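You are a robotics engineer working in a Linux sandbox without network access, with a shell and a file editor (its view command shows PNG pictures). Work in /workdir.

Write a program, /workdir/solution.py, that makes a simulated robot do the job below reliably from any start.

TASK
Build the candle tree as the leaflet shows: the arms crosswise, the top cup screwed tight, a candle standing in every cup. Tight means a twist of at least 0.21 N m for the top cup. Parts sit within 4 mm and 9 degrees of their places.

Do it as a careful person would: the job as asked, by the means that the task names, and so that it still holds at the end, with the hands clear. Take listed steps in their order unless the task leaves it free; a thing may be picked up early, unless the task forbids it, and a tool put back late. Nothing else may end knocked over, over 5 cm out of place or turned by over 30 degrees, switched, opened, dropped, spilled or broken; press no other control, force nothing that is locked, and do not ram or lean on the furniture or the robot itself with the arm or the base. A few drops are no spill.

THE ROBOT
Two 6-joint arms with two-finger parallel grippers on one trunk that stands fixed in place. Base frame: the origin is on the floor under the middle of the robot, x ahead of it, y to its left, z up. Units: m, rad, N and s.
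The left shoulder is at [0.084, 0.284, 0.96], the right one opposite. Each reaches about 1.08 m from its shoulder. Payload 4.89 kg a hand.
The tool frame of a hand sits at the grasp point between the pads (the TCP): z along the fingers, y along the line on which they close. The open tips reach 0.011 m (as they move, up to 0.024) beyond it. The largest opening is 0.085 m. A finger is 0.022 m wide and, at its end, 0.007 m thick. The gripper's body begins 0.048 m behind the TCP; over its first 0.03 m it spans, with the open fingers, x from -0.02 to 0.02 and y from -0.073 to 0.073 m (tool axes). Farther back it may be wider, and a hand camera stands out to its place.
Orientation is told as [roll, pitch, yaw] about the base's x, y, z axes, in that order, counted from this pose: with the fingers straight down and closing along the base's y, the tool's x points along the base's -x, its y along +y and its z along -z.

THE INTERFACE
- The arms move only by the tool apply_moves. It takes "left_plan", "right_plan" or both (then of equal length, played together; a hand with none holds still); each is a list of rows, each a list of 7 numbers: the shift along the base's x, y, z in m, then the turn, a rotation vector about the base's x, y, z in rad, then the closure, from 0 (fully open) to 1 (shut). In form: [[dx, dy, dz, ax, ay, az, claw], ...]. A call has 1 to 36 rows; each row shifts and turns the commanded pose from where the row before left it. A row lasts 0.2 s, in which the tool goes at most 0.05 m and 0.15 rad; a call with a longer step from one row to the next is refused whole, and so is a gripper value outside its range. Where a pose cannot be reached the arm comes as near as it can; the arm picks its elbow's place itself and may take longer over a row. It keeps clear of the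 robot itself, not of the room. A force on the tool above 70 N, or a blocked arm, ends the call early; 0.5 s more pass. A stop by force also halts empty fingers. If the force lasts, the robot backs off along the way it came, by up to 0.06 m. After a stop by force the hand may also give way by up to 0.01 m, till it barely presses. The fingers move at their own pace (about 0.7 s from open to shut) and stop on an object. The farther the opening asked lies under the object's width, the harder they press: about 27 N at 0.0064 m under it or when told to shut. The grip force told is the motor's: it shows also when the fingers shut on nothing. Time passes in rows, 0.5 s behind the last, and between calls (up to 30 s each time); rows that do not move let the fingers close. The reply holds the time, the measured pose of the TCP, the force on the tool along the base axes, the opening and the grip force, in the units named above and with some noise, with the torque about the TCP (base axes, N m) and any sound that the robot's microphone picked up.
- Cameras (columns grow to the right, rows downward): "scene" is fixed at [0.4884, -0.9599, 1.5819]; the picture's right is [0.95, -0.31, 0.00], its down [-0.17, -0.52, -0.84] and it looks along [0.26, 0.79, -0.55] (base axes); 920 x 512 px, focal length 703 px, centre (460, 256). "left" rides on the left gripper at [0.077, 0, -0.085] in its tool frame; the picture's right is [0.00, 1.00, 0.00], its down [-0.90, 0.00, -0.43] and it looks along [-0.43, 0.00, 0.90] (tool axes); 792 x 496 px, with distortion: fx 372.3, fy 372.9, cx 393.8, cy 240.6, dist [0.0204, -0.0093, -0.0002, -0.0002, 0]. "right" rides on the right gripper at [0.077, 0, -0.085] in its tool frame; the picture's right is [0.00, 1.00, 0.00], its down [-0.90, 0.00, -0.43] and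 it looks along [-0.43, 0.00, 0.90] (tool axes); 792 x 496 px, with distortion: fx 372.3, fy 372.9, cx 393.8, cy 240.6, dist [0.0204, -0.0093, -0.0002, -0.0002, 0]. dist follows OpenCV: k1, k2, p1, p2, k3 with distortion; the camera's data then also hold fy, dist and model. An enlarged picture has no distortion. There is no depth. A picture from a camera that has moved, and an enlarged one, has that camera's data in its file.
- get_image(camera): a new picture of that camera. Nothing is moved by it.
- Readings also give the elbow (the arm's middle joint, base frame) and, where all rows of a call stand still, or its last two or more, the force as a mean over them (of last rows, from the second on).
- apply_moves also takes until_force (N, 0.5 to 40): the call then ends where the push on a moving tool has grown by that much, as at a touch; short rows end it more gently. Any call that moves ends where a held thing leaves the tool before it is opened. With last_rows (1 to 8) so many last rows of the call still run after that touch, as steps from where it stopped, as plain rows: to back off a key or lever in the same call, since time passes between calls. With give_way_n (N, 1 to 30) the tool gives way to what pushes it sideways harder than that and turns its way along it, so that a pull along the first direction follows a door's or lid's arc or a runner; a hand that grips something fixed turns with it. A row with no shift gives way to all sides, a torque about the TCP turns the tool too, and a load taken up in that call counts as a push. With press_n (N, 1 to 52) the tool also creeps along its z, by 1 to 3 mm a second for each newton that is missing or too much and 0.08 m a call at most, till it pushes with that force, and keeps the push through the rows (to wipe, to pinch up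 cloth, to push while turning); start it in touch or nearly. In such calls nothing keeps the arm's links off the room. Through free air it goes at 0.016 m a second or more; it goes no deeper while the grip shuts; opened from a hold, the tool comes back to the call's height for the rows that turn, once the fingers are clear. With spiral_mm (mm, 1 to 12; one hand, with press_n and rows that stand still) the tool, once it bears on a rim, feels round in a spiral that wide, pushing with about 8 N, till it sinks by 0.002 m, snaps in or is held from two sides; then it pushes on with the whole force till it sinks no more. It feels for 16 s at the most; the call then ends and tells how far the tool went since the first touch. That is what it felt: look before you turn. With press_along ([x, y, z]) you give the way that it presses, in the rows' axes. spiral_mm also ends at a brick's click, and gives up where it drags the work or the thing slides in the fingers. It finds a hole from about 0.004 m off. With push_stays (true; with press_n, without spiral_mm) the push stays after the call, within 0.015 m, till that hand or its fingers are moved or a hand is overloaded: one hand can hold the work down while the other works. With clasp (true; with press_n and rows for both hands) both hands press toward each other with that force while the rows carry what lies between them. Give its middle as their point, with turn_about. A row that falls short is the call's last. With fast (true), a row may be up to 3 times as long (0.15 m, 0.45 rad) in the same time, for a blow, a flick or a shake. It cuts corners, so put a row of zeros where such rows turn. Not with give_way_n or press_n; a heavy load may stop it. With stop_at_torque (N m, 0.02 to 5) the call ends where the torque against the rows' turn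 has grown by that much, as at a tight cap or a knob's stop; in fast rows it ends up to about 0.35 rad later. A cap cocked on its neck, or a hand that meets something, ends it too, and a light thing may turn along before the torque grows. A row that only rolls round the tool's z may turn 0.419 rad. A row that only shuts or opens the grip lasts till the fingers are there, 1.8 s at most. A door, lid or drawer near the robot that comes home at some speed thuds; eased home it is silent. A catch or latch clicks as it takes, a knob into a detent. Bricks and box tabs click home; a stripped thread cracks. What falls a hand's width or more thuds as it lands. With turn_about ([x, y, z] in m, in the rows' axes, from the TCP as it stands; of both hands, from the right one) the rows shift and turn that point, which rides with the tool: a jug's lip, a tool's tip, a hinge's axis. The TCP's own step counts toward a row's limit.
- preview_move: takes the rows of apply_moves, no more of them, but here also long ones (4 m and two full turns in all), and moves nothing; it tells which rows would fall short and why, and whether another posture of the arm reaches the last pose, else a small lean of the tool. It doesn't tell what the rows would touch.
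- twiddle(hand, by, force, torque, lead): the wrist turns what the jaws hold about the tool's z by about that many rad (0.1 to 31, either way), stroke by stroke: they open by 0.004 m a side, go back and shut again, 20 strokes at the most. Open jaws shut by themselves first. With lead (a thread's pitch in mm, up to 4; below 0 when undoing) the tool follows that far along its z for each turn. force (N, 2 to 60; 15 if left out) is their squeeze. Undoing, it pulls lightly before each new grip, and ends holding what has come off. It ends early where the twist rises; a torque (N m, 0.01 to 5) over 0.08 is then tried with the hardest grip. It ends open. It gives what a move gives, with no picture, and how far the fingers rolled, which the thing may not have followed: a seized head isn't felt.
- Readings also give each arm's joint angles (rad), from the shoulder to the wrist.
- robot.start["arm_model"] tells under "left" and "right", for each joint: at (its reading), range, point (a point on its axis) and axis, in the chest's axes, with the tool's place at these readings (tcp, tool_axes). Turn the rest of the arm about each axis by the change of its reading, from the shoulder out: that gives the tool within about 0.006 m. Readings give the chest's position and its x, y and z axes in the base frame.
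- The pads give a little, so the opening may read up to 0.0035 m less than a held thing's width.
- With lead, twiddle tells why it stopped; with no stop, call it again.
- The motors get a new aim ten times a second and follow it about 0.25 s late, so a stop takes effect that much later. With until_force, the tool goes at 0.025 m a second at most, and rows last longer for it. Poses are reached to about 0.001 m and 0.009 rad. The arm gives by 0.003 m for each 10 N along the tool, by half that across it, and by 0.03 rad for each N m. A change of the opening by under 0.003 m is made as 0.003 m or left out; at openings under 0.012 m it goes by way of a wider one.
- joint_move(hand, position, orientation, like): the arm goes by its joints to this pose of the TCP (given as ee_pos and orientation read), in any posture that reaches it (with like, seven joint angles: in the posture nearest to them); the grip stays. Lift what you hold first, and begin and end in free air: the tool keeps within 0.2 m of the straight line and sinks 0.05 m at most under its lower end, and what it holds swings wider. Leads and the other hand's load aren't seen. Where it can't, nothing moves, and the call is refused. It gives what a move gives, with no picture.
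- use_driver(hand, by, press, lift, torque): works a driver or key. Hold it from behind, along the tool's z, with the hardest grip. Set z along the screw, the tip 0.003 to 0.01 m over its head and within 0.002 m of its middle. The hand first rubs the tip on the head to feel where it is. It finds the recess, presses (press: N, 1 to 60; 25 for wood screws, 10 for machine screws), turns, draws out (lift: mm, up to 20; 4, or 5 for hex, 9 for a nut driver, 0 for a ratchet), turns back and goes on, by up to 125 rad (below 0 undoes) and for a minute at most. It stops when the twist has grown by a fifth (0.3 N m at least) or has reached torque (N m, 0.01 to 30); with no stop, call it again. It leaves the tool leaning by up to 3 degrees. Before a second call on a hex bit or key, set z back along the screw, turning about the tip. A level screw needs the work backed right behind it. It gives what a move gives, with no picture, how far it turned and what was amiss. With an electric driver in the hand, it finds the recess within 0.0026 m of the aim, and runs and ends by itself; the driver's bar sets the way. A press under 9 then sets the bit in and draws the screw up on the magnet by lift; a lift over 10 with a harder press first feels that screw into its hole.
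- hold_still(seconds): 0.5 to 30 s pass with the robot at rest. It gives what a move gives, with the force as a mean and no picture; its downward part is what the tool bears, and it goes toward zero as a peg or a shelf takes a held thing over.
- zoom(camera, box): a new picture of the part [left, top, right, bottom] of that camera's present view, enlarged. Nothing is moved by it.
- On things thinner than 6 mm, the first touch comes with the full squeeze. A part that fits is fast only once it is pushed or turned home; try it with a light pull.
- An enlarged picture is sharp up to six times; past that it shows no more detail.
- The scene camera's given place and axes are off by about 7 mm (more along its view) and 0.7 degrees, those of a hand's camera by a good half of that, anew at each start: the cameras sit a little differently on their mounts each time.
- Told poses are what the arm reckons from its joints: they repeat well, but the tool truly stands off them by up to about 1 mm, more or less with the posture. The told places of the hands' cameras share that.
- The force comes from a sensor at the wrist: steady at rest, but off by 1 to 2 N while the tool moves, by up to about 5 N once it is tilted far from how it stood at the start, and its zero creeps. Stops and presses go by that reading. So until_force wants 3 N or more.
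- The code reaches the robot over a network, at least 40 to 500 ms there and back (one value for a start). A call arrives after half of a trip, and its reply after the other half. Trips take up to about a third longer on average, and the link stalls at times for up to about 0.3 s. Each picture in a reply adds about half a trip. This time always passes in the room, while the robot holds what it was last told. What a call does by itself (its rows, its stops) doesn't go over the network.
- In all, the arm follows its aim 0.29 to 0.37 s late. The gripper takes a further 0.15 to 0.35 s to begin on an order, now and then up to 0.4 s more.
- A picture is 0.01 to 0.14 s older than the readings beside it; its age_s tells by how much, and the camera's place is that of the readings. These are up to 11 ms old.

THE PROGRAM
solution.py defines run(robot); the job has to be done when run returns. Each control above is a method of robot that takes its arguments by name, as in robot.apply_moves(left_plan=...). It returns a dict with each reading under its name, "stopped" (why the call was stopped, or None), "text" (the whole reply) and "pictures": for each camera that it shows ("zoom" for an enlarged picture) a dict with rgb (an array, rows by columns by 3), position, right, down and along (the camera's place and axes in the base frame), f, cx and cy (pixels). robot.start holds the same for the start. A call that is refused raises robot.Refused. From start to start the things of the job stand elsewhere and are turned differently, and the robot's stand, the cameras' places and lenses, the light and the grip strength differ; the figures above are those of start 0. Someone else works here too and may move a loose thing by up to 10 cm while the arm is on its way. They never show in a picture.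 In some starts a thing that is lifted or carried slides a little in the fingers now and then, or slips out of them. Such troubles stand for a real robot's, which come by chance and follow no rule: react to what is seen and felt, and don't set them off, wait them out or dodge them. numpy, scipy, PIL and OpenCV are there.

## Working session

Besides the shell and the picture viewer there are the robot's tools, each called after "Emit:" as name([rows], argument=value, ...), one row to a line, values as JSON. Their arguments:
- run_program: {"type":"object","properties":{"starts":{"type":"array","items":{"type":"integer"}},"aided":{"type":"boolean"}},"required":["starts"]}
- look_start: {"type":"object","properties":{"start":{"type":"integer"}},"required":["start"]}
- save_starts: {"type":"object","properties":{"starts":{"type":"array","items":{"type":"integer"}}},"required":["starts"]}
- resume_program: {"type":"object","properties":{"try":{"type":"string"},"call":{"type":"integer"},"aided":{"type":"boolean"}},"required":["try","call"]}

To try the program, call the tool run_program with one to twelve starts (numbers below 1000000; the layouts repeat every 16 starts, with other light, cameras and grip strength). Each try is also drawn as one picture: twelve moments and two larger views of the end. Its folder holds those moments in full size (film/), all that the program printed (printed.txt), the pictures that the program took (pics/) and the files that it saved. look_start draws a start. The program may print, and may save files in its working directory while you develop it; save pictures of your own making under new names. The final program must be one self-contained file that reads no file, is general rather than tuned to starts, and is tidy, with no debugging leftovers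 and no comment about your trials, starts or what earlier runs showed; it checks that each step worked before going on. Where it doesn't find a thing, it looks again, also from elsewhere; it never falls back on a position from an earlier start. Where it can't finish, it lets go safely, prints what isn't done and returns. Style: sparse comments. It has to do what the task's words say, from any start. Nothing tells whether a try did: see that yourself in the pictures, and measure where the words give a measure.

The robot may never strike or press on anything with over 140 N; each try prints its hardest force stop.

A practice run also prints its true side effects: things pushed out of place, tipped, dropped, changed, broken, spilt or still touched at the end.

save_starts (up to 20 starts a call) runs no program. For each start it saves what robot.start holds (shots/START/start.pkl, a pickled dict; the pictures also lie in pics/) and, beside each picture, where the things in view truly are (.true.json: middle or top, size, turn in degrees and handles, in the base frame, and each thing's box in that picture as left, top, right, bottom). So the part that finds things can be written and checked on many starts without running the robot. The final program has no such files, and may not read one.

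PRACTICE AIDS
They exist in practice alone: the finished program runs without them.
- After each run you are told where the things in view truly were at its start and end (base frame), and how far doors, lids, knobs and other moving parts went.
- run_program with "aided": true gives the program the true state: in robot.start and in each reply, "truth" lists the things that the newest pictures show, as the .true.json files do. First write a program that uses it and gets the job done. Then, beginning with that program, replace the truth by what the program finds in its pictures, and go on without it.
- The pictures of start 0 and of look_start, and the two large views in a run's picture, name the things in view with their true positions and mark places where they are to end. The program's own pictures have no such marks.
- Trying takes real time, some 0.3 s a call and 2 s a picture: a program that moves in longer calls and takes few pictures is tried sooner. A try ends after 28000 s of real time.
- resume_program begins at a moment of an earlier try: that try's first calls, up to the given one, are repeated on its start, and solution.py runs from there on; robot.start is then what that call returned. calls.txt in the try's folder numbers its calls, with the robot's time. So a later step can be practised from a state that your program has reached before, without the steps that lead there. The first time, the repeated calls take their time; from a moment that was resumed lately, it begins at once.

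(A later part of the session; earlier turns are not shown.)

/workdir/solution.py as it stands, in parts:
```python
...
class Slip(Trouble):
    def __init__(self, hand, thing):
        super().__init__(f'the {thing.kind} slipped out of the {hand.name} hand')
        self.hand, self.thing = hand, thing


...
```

View /tmp/m77.png

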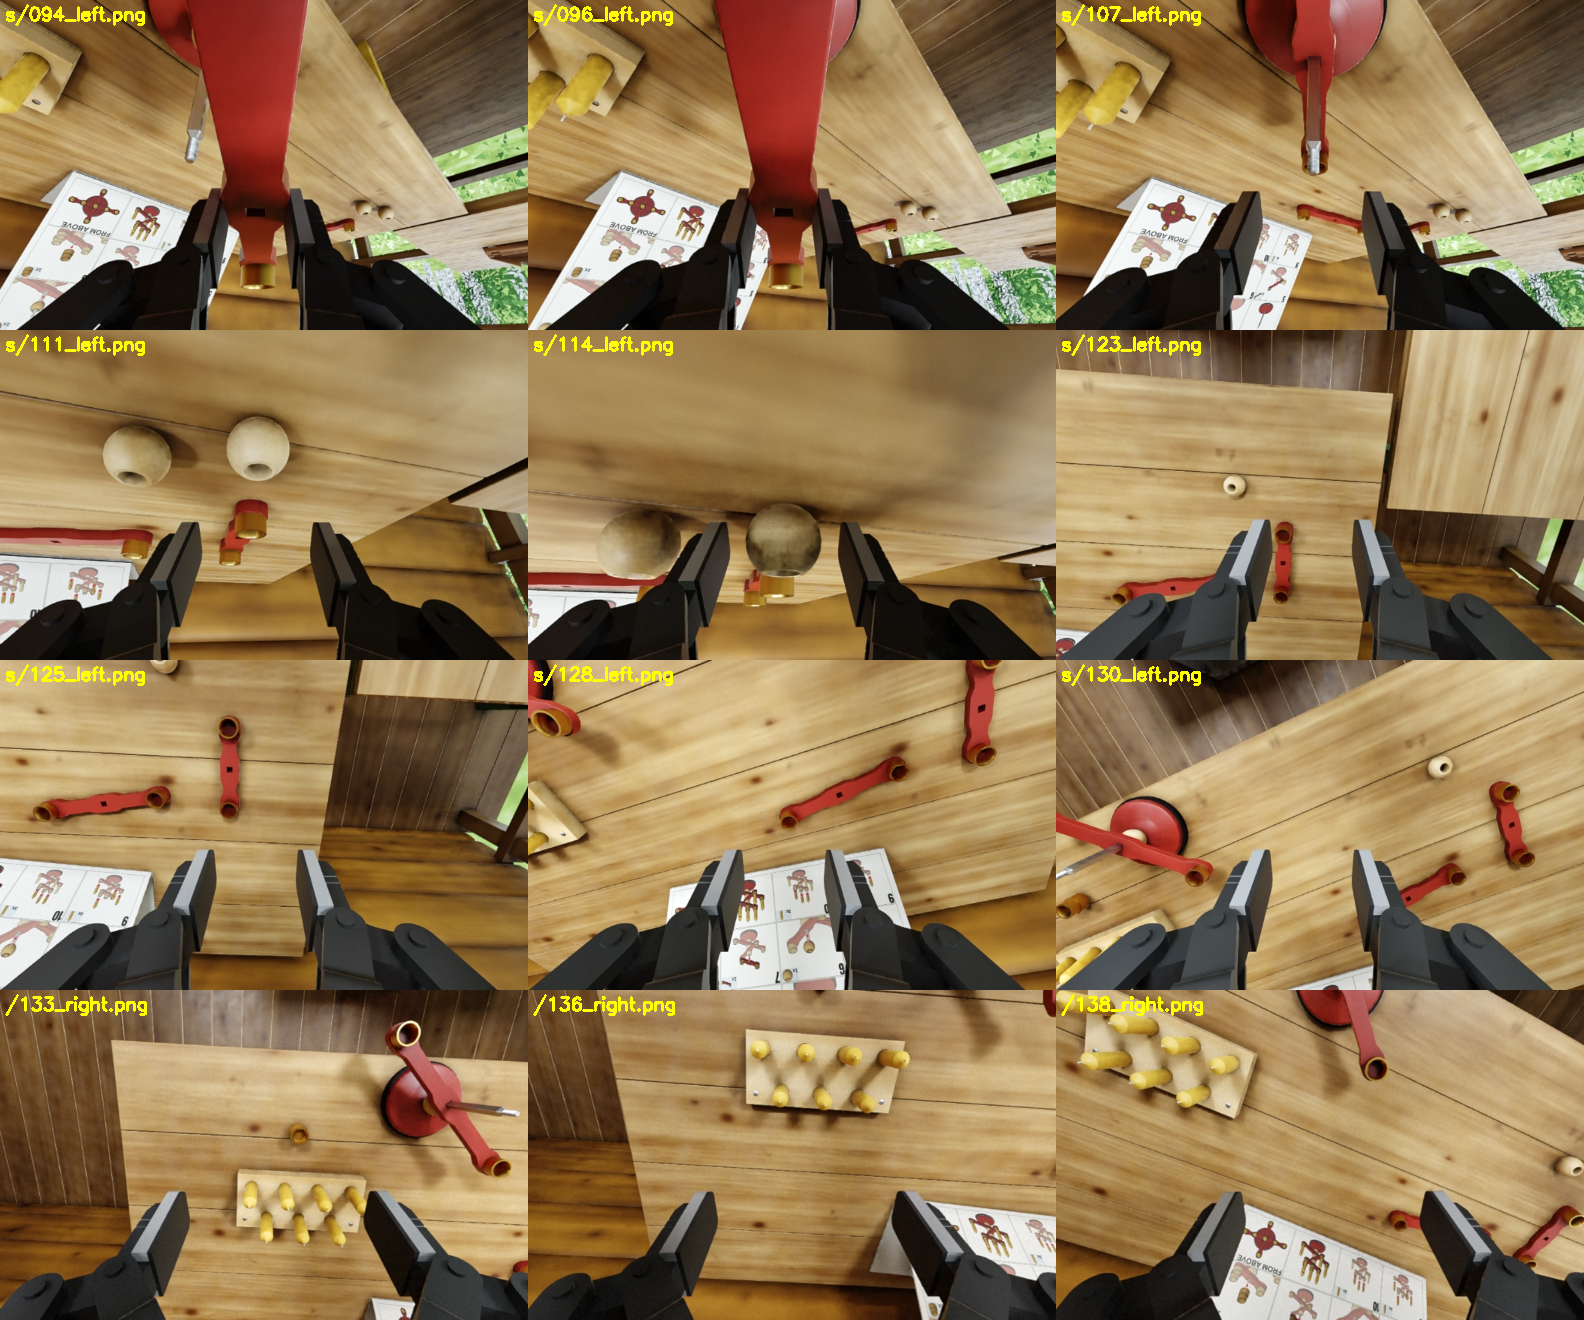

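```bash
cd /workdir; grep -l "slipped" runs/*/printed.txt | while read f; do d=$(dirname $f); echo "$d $(grep -c INJECT $d/log.txt 2>/dev/null) $(grep -c 'inject\|DROP' $d/solution.py) $(grep slipped $f | sed 's/Trouble: the //; s/ slipped out of the//' | tr '\n' ';')"; done; cat dev/build.py; sed -n 1,80p dev/p8_dev.py
```

```text
runs/014_start18 0 0 short arm left hand;
runs/014_start26 0 0 short arm right hand;
runs/014_start28 0 0 medium arm left hand;
runs/019_start32 0 0 bead left hand;
runs/022_start32 0 0 long arm left hand;
runs/022_start50 0 0 medium arm left hand;
runs/022_start51 0 0 short arm left hand;
runs/023_start48 2 1 medium arm left hand;bead left hand;
runs/023_start53 2 1 bead left hand;long arm left hand;
runs/023_start54 1 1 long arm left hand;bead left hand;
runs/023_start56 2 1 long arm right hand;bead left hand;
runs/023_start57 2 1 bead left hand;long arm left hand;
runs/023_start58 2 1 bead left hand;medium arm left hand;
runs/023_start59 5 1 long arm right hand;bead left hand;top cup right hand;candle left hand;candle right hand;
runs/023_start60 1 1 bead left hand;
runs/025_start48 2 1 medium arm left hand;bead left hand;
runs/025_start53 5 1 bead left hand;long arm left hand;top cup left hand;candle right hand;candle right hand;
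runs/025_start56 3 1 long arm right hand;bead left hand;top cup left hand;top cup left hand;
runs/025_start57 5 1 bead left hand;long arm left hand;top cup right hand;candle right hand;candle right hand;
runs/025_start58 5 1 bead left hand;medium arm left hand;top cup right hand;candle right hand;candle right hand;
runs/025_start60 2 1 bead left hand;medium arm left hand;
runs/026_start57 5 1 bead left hand;long arm left hand;top cup right hand;candle right hand;candle right hand;
runs/026_start60 4 1 bead left hand;medium arm left hand;top cup right hand;candle right hand;
runs/028_start33 0 1 top cup left hand;
runs/028_start36 0 1 short arm left hand;
runs/029_start70 0 1 short arm left hand;top cup right hand;top cup left hand;
runs/030_start73  0 bead left hand;
runs/030_start77  0 bead left hand;
runs/030_start79  0 top cup right hand;
runs/030_start81  0 medium arm left hand;
import glob, re, sys
final = 'final' in sys.argv
text = ''.join(open(f).read() for f in sorted(glob.glob('/workdir/dev/p[1-8]_*.py')) if not (final and 'p8' in f))
if final:
    text = ''.join(l for l in text.splitlines(True) if not l.rstrip().endswith('#dev'))
for a in sys.argv[1:]:
    if a.startswith('['): text = text.replace('INJECT = []', 'INJECT = ' + a)
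    if a.startswith('T['): text = text.replace('TOPPLE = []', 'TOPPLE = ' + a[1:])
compile(text, 'solution.py', 'exec')
open('/workdir/solution.py', 'w').write(text)
print(len(text.splitlines()), 'lines')


import os, pickle, time
np.set_printoptions(precision=3, suppress=True, linewidth=400, legacy='1.25')
LAST = {}
NAMES = {'candle tree foot': 'foot', 'birch bead': 'bead', 'beeswax candle': 'candle'}
LOG = []
INJECT = []
TOPPLE = []
T0 = time.time()


def note(*a):
    if not LOG: LOG.append(open(os.environ.get('DEVLOG', 'log.txt'), 'w'))
    print(*a, file=LOG[0], flush=True)


def trace(*a): pass


def audit(thing):
    tr = [t for t in LAST.get('truth') or [] if NAMES.get(t['name'], t['name']) == thing.kind]
    if not tr: return ''
    c = (thing.T @ np.r_[0, 0, {'foot': 0.0825, 'bead': 0.014, 'candle': 0.042, 'top cup': 0.0175}.get(thing.kind, 0.0135), 1])[:3]
    t = min(tr, key=lambda t: norm(c - t['centre']))
    period = 90 if thing.kind == 'foot' else 180
    yaw = f" yaw {(heading(thing.T) / DEG - t['yaw'] + period / 2) % period - period / 2:.1f}" if thing.kind in (*SPAN, 'foot') else ''
    return f"[err {np.round((c - t['centre']) * 1000, 1)}{yaw} lean {lean(thing.T) / DEG:.1f} true {t['tilt']}]"


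def twisted(hand):
    tr = hand.robot.get_image(camera=hand.name).get('truth') or []
    return [(t['name'][-4:], t['yaw'], t['centre'][2]) for t in tr if t['name'] in ('top cup', 'candle tree foot')]


def audit_all(job):
    note('things', [(t.kind, t.T[:3, 3].round(3).tolist(), round(heading(t.T) / DEG), round(lean(t.T) / DEG)) for t in job.things], 'missing', job.missing())


def topple(job):
    """Practice only: lays parts on their sides."""
    global fallen
    if not TOPPLE or LAST.get('toppled'): return
    LAST['toppled'] = True
    import random
    d = random.Random(str(job.hands[0].robot.start['pictures']['scene']['position']))
    real = fallen
    arms, done = d.sample(list(SPAN), 3), []
    for kind, slopes in TOPPLE:
        kind = arms.pop() if kind == 'arm' else kind
        thing = d.choice([t for t in loose(kind, job.things) if not real(t)])
        for slope in slopes:
            if kind in SPAN: fallen = lambda t: True
            found = None
            for spot in itertools.islice(free_spots(job.hands, thing, job.things, job.table), 2, 12):
                turns = [0, np.pi] if kind in SPAN else [d.uniform(0, 6.28) for _ in range(6)]
                for lying in spot @ spin(np.array(turns)) @ (laid(kind, slope) if slope < 180 else frame(HEIGHT[kind] * Z, np.pi * Y)):
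                    t = found or plan(job.hands, thing, alike(lying, kind), HOVER, job.things, job.table, to_table=True)
                    if t and not found: found = dataclasses.replace(t, spot=lying)
            fallen = real
            note('TOPPLE', kind, slope, found and found.spot[:3, 2:].T)
            if found:
                try: job.bring(found)
                except Trouble as e: note('TOPPLE trouble', e)
        done.append(thing)
    job.things = [t for t in job.things if t not in done]
    raise Trouble('toppled')


class Recorder:
    def __init__(self, robot):
        self.robot, self.start, self.Refused = robot, robot.start, robot.Refused
        self.n, self.file = 0, None
        if not os.environ.get('DEVLOG'):
            self.file = open('replies.pkl', 'wb')
            self.keep(robot.start)

    def keep(self, r):
        if self.file:
            pickle.dump({**r, 'pictures': {k: {a: b for a, b in p.items() if a != 'rgb'} for k, p in (r.get('pictures') or {}).items()}}, self.file)
```

```bash
cd /workdir; for d in runs/019_start32 runs/023_start54; do echo == $d; grep -n -B12 -A3 "bead slipped" $d/log.txt | cut -c1-330; grep "^things" $d/log.txt | cut -c1-700 | head -4; done; sed -n 80,130p dev/p8_dev.py
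```

```text
== runs/019_start32
217-      #115 t=302.7 l apply n=27  p=[1.026 0.478 0.817] F=[ 0.1  0.7 -0.2] M=[-0.09 -0.02  0.02] gap=0.052 
218-      #116 get_image left wall 376 cpu 32
219-      settled by [ 0.124  0.222 -0.013]
220-  loose bead 0.67 [ 0.269 -0.244  0.344] 0.0 [err [ 1.  -0.2  0.1] lean 0.0 true 0]
221-      #117 t=306.4 l apply n=12 {'until_force': 6} p=[1.027 0.478 0.767] F=[0.1 0.9 0. ] M=[-0.11  0.01  0.02] gap=0.052 
222-      #118 get_image left wall 379 cpu 32
223-      settled by [ 0.042  0.068 -0.23 ]
224-  loose bead 0.71 [-0.745 -0.283  0.317] -0.0 [err [ 0.2 -0.5  0.4] lean 0.0 true 0]
225-      #119 t=308.5 l apply n=4  p=[1.027 0.478 0.768] F=[ 0.5  1.1 -0.3] M=[-0.12  0.04  0.01] gap=0.052 
226-      #120 t=310.2 l apply n=1  p=[1.027 0.478 0.768] F=[0.6 1.3 0. ] M=[-0.15  0.06  0.  ] gap=0.0312 
227-      #121 t=312.1 l apply n=5  p=[1.027 0.479 0.803] F=[ 0.4  0.9 -0.4] M=[-0.11  0.01  0.  ] gap=0.0312 
228-      #122 t=315.5 l apply n=25  p=[0.897 0.264 0.877] F=[ 0.7  1.4 -0.3] M=[-0.16  0.07 -0.02] gap=0.0 ['stopped in row 11 (left hand): the held thing left the tool; the commanded pose is now the measured one']
229:TROUBLE the bead slipped out of the left hand
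230-      #123 t=317.2 l apply n=1  p=[0.897 0.264 0.877] F=[ 0.7  1.2 -0.1] M=[-0.15  0.08 -0.02] gap=0.0387 
231-      #124 t=321.1 l apply n=15  p=[0.897 0.264 1.027] F=[-0.1  0.8 -0.1] M=[-0.09 -0.04  0.02] gap=0.0387 
232-      #125 t=324.7 l apply n=13  p=[0.686 0.457 1.058] F=[ 0.2 -0.4  0.1] M=[ 0.04  0.02 -0.01] gap=0.0387 
things [('foot', [0.77, 0.025, 0.739], 0, 0), ('leaflet', [1.075, 0.028, 0.74], -89, 0), ('long arm', [0.744, 0.398, 0.74], 96, 0), ('medium arm', [0.933, 0.532, 0.74], 61, 0), ('short arm', [0.937, 0.237, 0.74], 30, 0), ('candle', [0.852, -0.137, 0.746], 0, 0), ('candle', [0.852, -0.249, 0.746], 0, 0), ('candle', [0.908, -0.165, 0.746], 0, 0), ('candle', [0.852, -0.193, 0.746], 0, 0), ('candle', [0.908, -0.277, 0.745], 0, 0), ('candle', [0.908, -0.221, 0.746], 0, 0), ('candle', [0.852, -0.305, 0.746], 0, 0), ('rack', [0.88, -0.22, 0.74], 90, 0), ('top cup', [0.895, -0.029, 0.74], 0, 0), ('bead', [0.996, 0.037, 0.74], 0, 0), ('bead', [0.846, 0.332, 0.74], 0, 0), ('bead', [1.031, 0.48, 0.74],
things [('foot', [0.77, 0.025, 0.739], 0, 0), ('leaflet', [1.075, 0.028, 0.74], -89, 0), ('short arm', [0.937, 0.237, 0.74], 30, 0), ('candle', [0.852, -0.137, 0.746], 0, 0), ('candle', [0.852, -0.249, 0.745], 0, 0), ('candle', [0.908, -0.165, 0.746], 0, 0), ('candle', [0.852, -0.193, 0.746], 0, 0), ('candle', [0.908, -0.277, 0.745], 0, 0), ('candle', [0.908, -0.221, 0.746], 0, 0), ('candle', [0.852, -0.305, 0.746], 0, 0), ('rack', [0.88, -0.22, 0.74], 90, 0), ('top cup', [0.895, -0.029, 0.74], 0, 0), ('bead', [0.77, 0.025, 0.771], -15, 0), ('long arm', [0.77, 0.025, 0.799], 0, 0), ('bead', [0.77, 0.025, 0.812], -15, 0), ('medium arm', [0.771, 0.025, 0.839], -90, 0), ('bead', [0.788, 0.422, 
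== runs/023_start54
205-      #120 get_image left wall 333 cpu 49
206-      settled by [ 0.255 -0.17   0.184]
207-  loose bead 0.77 [ 0.925 -0.103  0.409] 0.0 [err [-0.2 -0.2 -0.9] lean 0.0 true 0]
208-      #121 t=336.4 l apply n=4  p=[0.668 0.128 0.815] F=[-2.1 -0.1  0.5] M=[ 0.02 -0.23  0.06] gap=0.052 
209-      #122 t=339.6 l apply n=11 {'until_force': 6} p=[0.668 0.128 0.766] F=[-1.6  0.1  0.3] M=[-0.02 -0.17  0.06] gap=0.052 
210-      #123 get_image left wall 336 cpu 49
211-      settled by [ 0.168 -0.064  0.189]
212-  loose bead 0.75 [-0.677  0.21  -0.039] 0.0 [err [-0.9 -0.  -1. ] lean 0.0 true 0]
213-      #124 t=341.9 l apply n=4  p=[0.667 0.129 0.765] F=[-2.3  0.4  0.2] M=[-0.04 -0.25  0.04] gap=0.052 
214-      #125 t=343.7 l apply n=4  p=[0.667 0.129 0.766] F=[-1.9  0.2  0.5] M=[-0.02 -0.19  0.04] gap=0.052 
215-      #126 t=345.9 l apply n=1  p=[0.667 0.129 0.766] F=[-2.   0.4  1.4] M=[-0.01 -0.23  0.04] gap=0.0324 
216-      #127 t=347.6 l apply n=5  p=[0.667 0.129 0.801] F=[-2.2  0.8 -0.1] M=[-0.1  -0.29 -0.01] gap=0.0 ['stopped in row 5 (left hand): the held thing left the tool; the commanded pose is now the measured one']
217:TROUBLE the bead slipped out of the left hand
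218-      #128 t=349.4 l apply n=1  p=[0.667 0.129 0.801] F=[-2.1  0.4  0. ] M=[-0.04 -0.26  0.02] gap=0.04 ['heard: thud']
219-      #129 t=353.4 l apply n=15  p=[0.666 0.129 0.951] F=[-2.   0.   0.5] M=[ 0.02 -0.2   0.04] gap=0.04 
220-      #130 t=357.0 l apply n=13  p=[0.686 0.457 1.055] F=[ 0.6 -1.   1.2] M=[ 0.14  0.06 -0.03] gap=0.04 
things [('foot', [0.843, 0.033, 0.738], 11, 0), ('leaflet', [1.071, -0.003, 0.74], -91, 0), ('long arm', [0.678, 0.362, 0.739], 78, 0), ('medium arm', [0.85, 0.243, 0.739], 67, 0), ('short arm', [0.859, 0.468, 0.739], 145, 0), ('candle', [0.858, -0.215, 0.745], 0, 0), ('candle', [0.801, -0.187, 0.745], 0, 0), ('candle', [0.802, -0.299, 0.745], 0, 0), ('candle', [0.858, -0.327, 0.745], 0, 0), ('candle', [0.802, -0.243, 0.745], 0, 0), ('candle', [0.858, -0.271, 0.745], 0, 0), ('top cup', [0.955, -0.269, 0.739], 0, 0), ('bead', [0.679, 0.158, 0.739], 0, 0), ('bead', [0.954, 0.192, 0.739], 0, 0), ('bead', [0.986, 0.294, 0.739], 0, 0), ('candle', [0.801, -0.355, 0.745], 0, 0), ('rack', [0.83, -0.
things [('foot', [0.843, 0.033, 0.738], 11, 0), ('leaflet', [1.071, -0.003, 0.74], -91, 0), ('medium arm', [0.85, 0.243, 0.739], 67, 0), ('short arm', [0.859, 0.469, 0.739], 145, 0), ('candle', [0.858, -0.215, 0.745], 0, 0), ('candle', [0.801, -0.187, 0.745], 0, 0), ('candle', [0.801, -0.299, 0.745], 0, 0), ('candle', [0.857, -0.327, 0.745], 0, 0), ('candle', [0.801, -0.243, 0.745], 0, 0), ('candle', [0.857, -0.271, 0.745], 0, 0), ('top cup', [0.954, -0.269, 0.739], 0, 0), ('bead', [0.986, 0.294, 0.739], 0, 0), ('candle', [0.801, -0.356, 0.745], 0, 0), ('rack', [0.83, -0.271, 0.738], 90, 0), ('bead', [0.843, 0.032, 0.771], -19, 0), ('long arm', [0.72, 0.298, 0.739], 63, 0), ('bead', [0.672, 
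things [('foot', [0.843, 0.033, 0.738], 11, 0), ('leaflet', [1.071, -0.003, 0.74], -91, 0), ('medium arm', [0.85, 0.243, 0.739], 67, 0), ('short arm', [0.859, 0.468, 0.739], 145, 0), ('candle', [0.857, -0.215, 0.745], 0, 0), ('candle', [0.801, -0.187, 0.745], 0, 0), ('candle', [0.801, -0.299, 0.745], 0, 0), ('candle', [0.857, -0.327, 0.745], 0, 0), ('candle', [0.801, -0.243, 0.745], 0, 0), ('candle', [0.858, -0.271, 0.745], 0, 0), ('top cup', [0.954, -0.269, 0.739], 0, 0), ('bead', [0.986, 0.294, 0.739], 0, 0), ('candle', [0.801, -0.355, 0.745], 0, 0), ('rack', [0.83, -0.271, 0.738], 90, 0), ('bead', [0.843, 0.032, 0.77], -19, 0), ('long arm', [0.843, 0.033, 0.798], -79, 0)] missing {'bead':
things [('foot', [0.843, 0.033, 0.738], 11, 0), ('leaflet', [1.071, -0.003, 0.74], -91, 0), ('short arm', [0.859, 0.469, 0.738], 145, 0), ('candle', [0.858, -0.215, 0.745], 0, 0), ('candle', [0.801, -0.187, 0.745], 0, 0), ('candle', [0.801, -0.299, 0.745], 0, 0), ('candle', [0.857, -0.327, 0.745], 0, 0), ('candle', [0.801, -0.243, 0.745], 0, 0), ('candle', [0.857, -0.271, 0.745], 0, 0), ('top cup', [0.954, -0.269, 0.739], 0, 0), ('candle', [0.801, -0.355, 0.745], 0, 0), ('rack', [0.83, -0.271, 0.738], 90, 0), ('bead', [0.843, 0.032, 0.77], -19, 0), ('long arm', [0.844, 0.033, 0.798], -79, 0), ('bead', [0.844, 0.033, 0.81], -19, 0), ('medium arm', [0.844, 0.032, 0.838], 11, 0)] missing {'bead
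            pickle.dump({**r, 'pictures': {k: {a: b for a, b in p.items() if a != 'rgb'} for k, p in (r.get('pictures') or {}).items()}}, self.file)
            self.file.flush()

    def spoil(self, o):
        """Practice only: lets the held part fall."""
        import random
        job = LAST.get('job')
        if not hasattr(self.__class__, 'dice'):
            self.__class__.dice = d = random.Random(str(self.start['pictures']['scene']['position']) + str(INJECT))
            self.__class__.todo = {(k, d.randrange(n)): d.choice([0, 0, 3, 5, 7, 9, 12]) for k, n in INJECT}
            self.__class__.count, self.__class__.now = {}, [None, 0, None]
            note('inject plan', self.todo)
        hand = next((h for h in job.hands if h.held), None)
        if not hand: self.now[0] = None; return
        if self.now[0] is None:
            k = hand.held.kind.split()[-1]
            self.now[:] = [hand.held, 0, self.todo.get((k, self.count.get(k, 0)))]
            self.count[k] = self.count.get(k, 0) + 1
        key = hand.name + '_plan'
        if key not in o or self.now[2] is None or len(o) > 1: return
        self.now[1] += 1
        if self.now[1] == (1 if self.now[2] == 0 else 2):
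            rows = o[key]
            k = len(rows) if self.now[2] == 0 else max(min(self.now[2], len(rows) - 6), 1)
            more = (rows[k:k + 2] + [[0] * 7] * 2)[:2]
            o[key] = rows[:k] + [[*r[:6], 1 - (hand.width + 0.004) / FULL_GAP] for r in more] + [[0] * 6 + [1 - (hand.width + 0.004) / FULL_GAP]] + [[0] * 6 + [1]]
            note('INJECT', hand.held.kind, self.now[2])
            self.now[2] = None
            return True

    def __getattr__(self, control):
        def call(**o):
            spoilt = INJECT and control == 'apply_moves' and self.spoil(o)
            self.n += 1
            r = getattr(self.robot, control)(**o)
            if spoilt: r['stopped'] = 'the held thing left the tool'
            self.keep(r)
            if r.get('pictures') and r.get('truth') is not None: LAST['truth'] = r['truth']
            h = 'left' if 'left_plan' in o or 'left' in (o.get('hand'), o.get('camera')) else 'right'
            extra = [l[:200] for l in r['text'].split('\n') if not l.startswith(('time', 'left', 'right', 'chest'))] if not r.get('pictures') else []
            opt = {k: v for k, v in o.items() if not k.endswith('_plan') and k not in ('hand', 'camera')}
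            g = lambda k: np.array(r.get(f'{h}_{k}', 0))
            if r.get('pictures'): note(f"      #{self.n} {control} {o['camera']} wall {time.time() - T0:.0f} cpu {time.process_time():.0f}")
            else: note(f"      #{self.n} t={r.get('time')} {h[0]} {control[:5]} n={len(o.get(h + '_plan', []))} {opt or ''} p={g('ee_pos')} F={g('force')} M={g('ft_torque')} gap={g('finger_gap')} {extra or ''}")
            return r
        return call
```

```bash
cd /workdir; python - <<'EOF'
import glob,cv2,numpy as np
ims=[]
for s in [73,74,75,76,78,79,80,81,82,83,84]:
    fs=sorted(glob.glob(f'runs/030_start{s}/pics/*t.png'))
    f=fs[-1]
    im=cv2.resize(cv2.imread(f)[::-1,::-1].copy(),(476,298)); cv2.putText(im,str(s),(5,22),0,0.8,(0,255,255),2); ims.append(im)
ims.append(np.zeros_like(ims[0]))
cv2.imwrite('/tmp/ends.png',np.vstack([np.hstack(ims[i:i+3]) for i in range(0,12,3)]))
EOF
cmp solution.py runs/030_start84/solution.py && echo "solution.py is the tested file"
```

```text
solution.py is the tested file
```

View /tmp/ends.png

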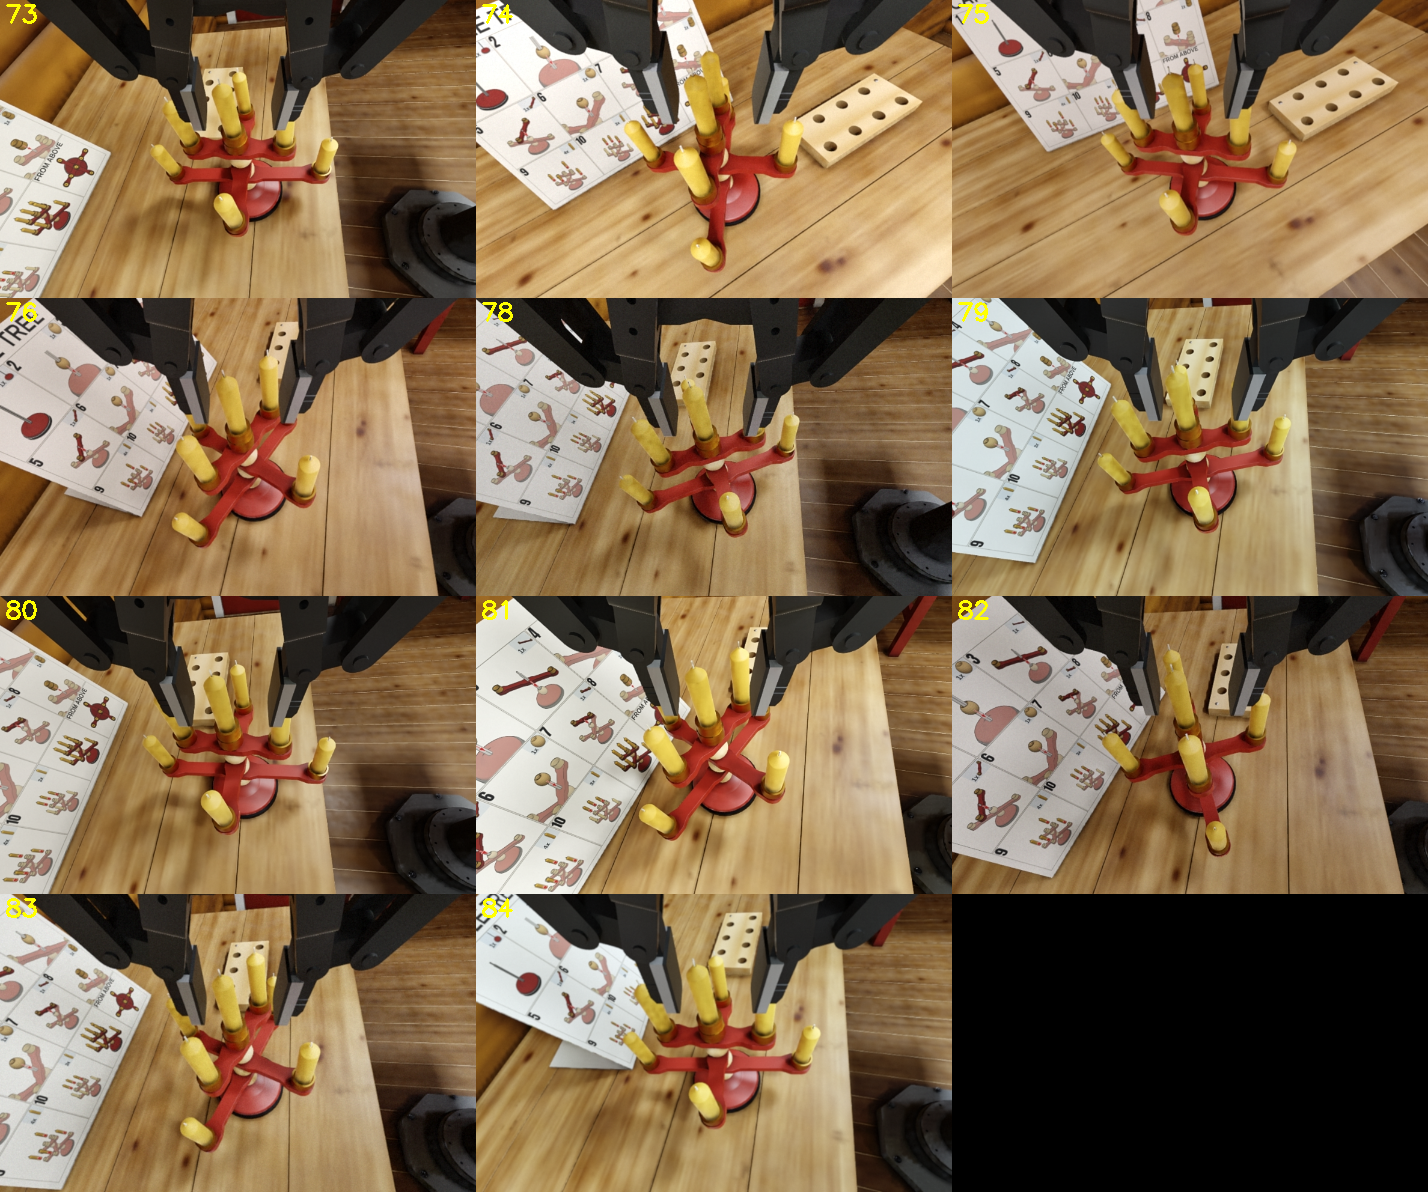

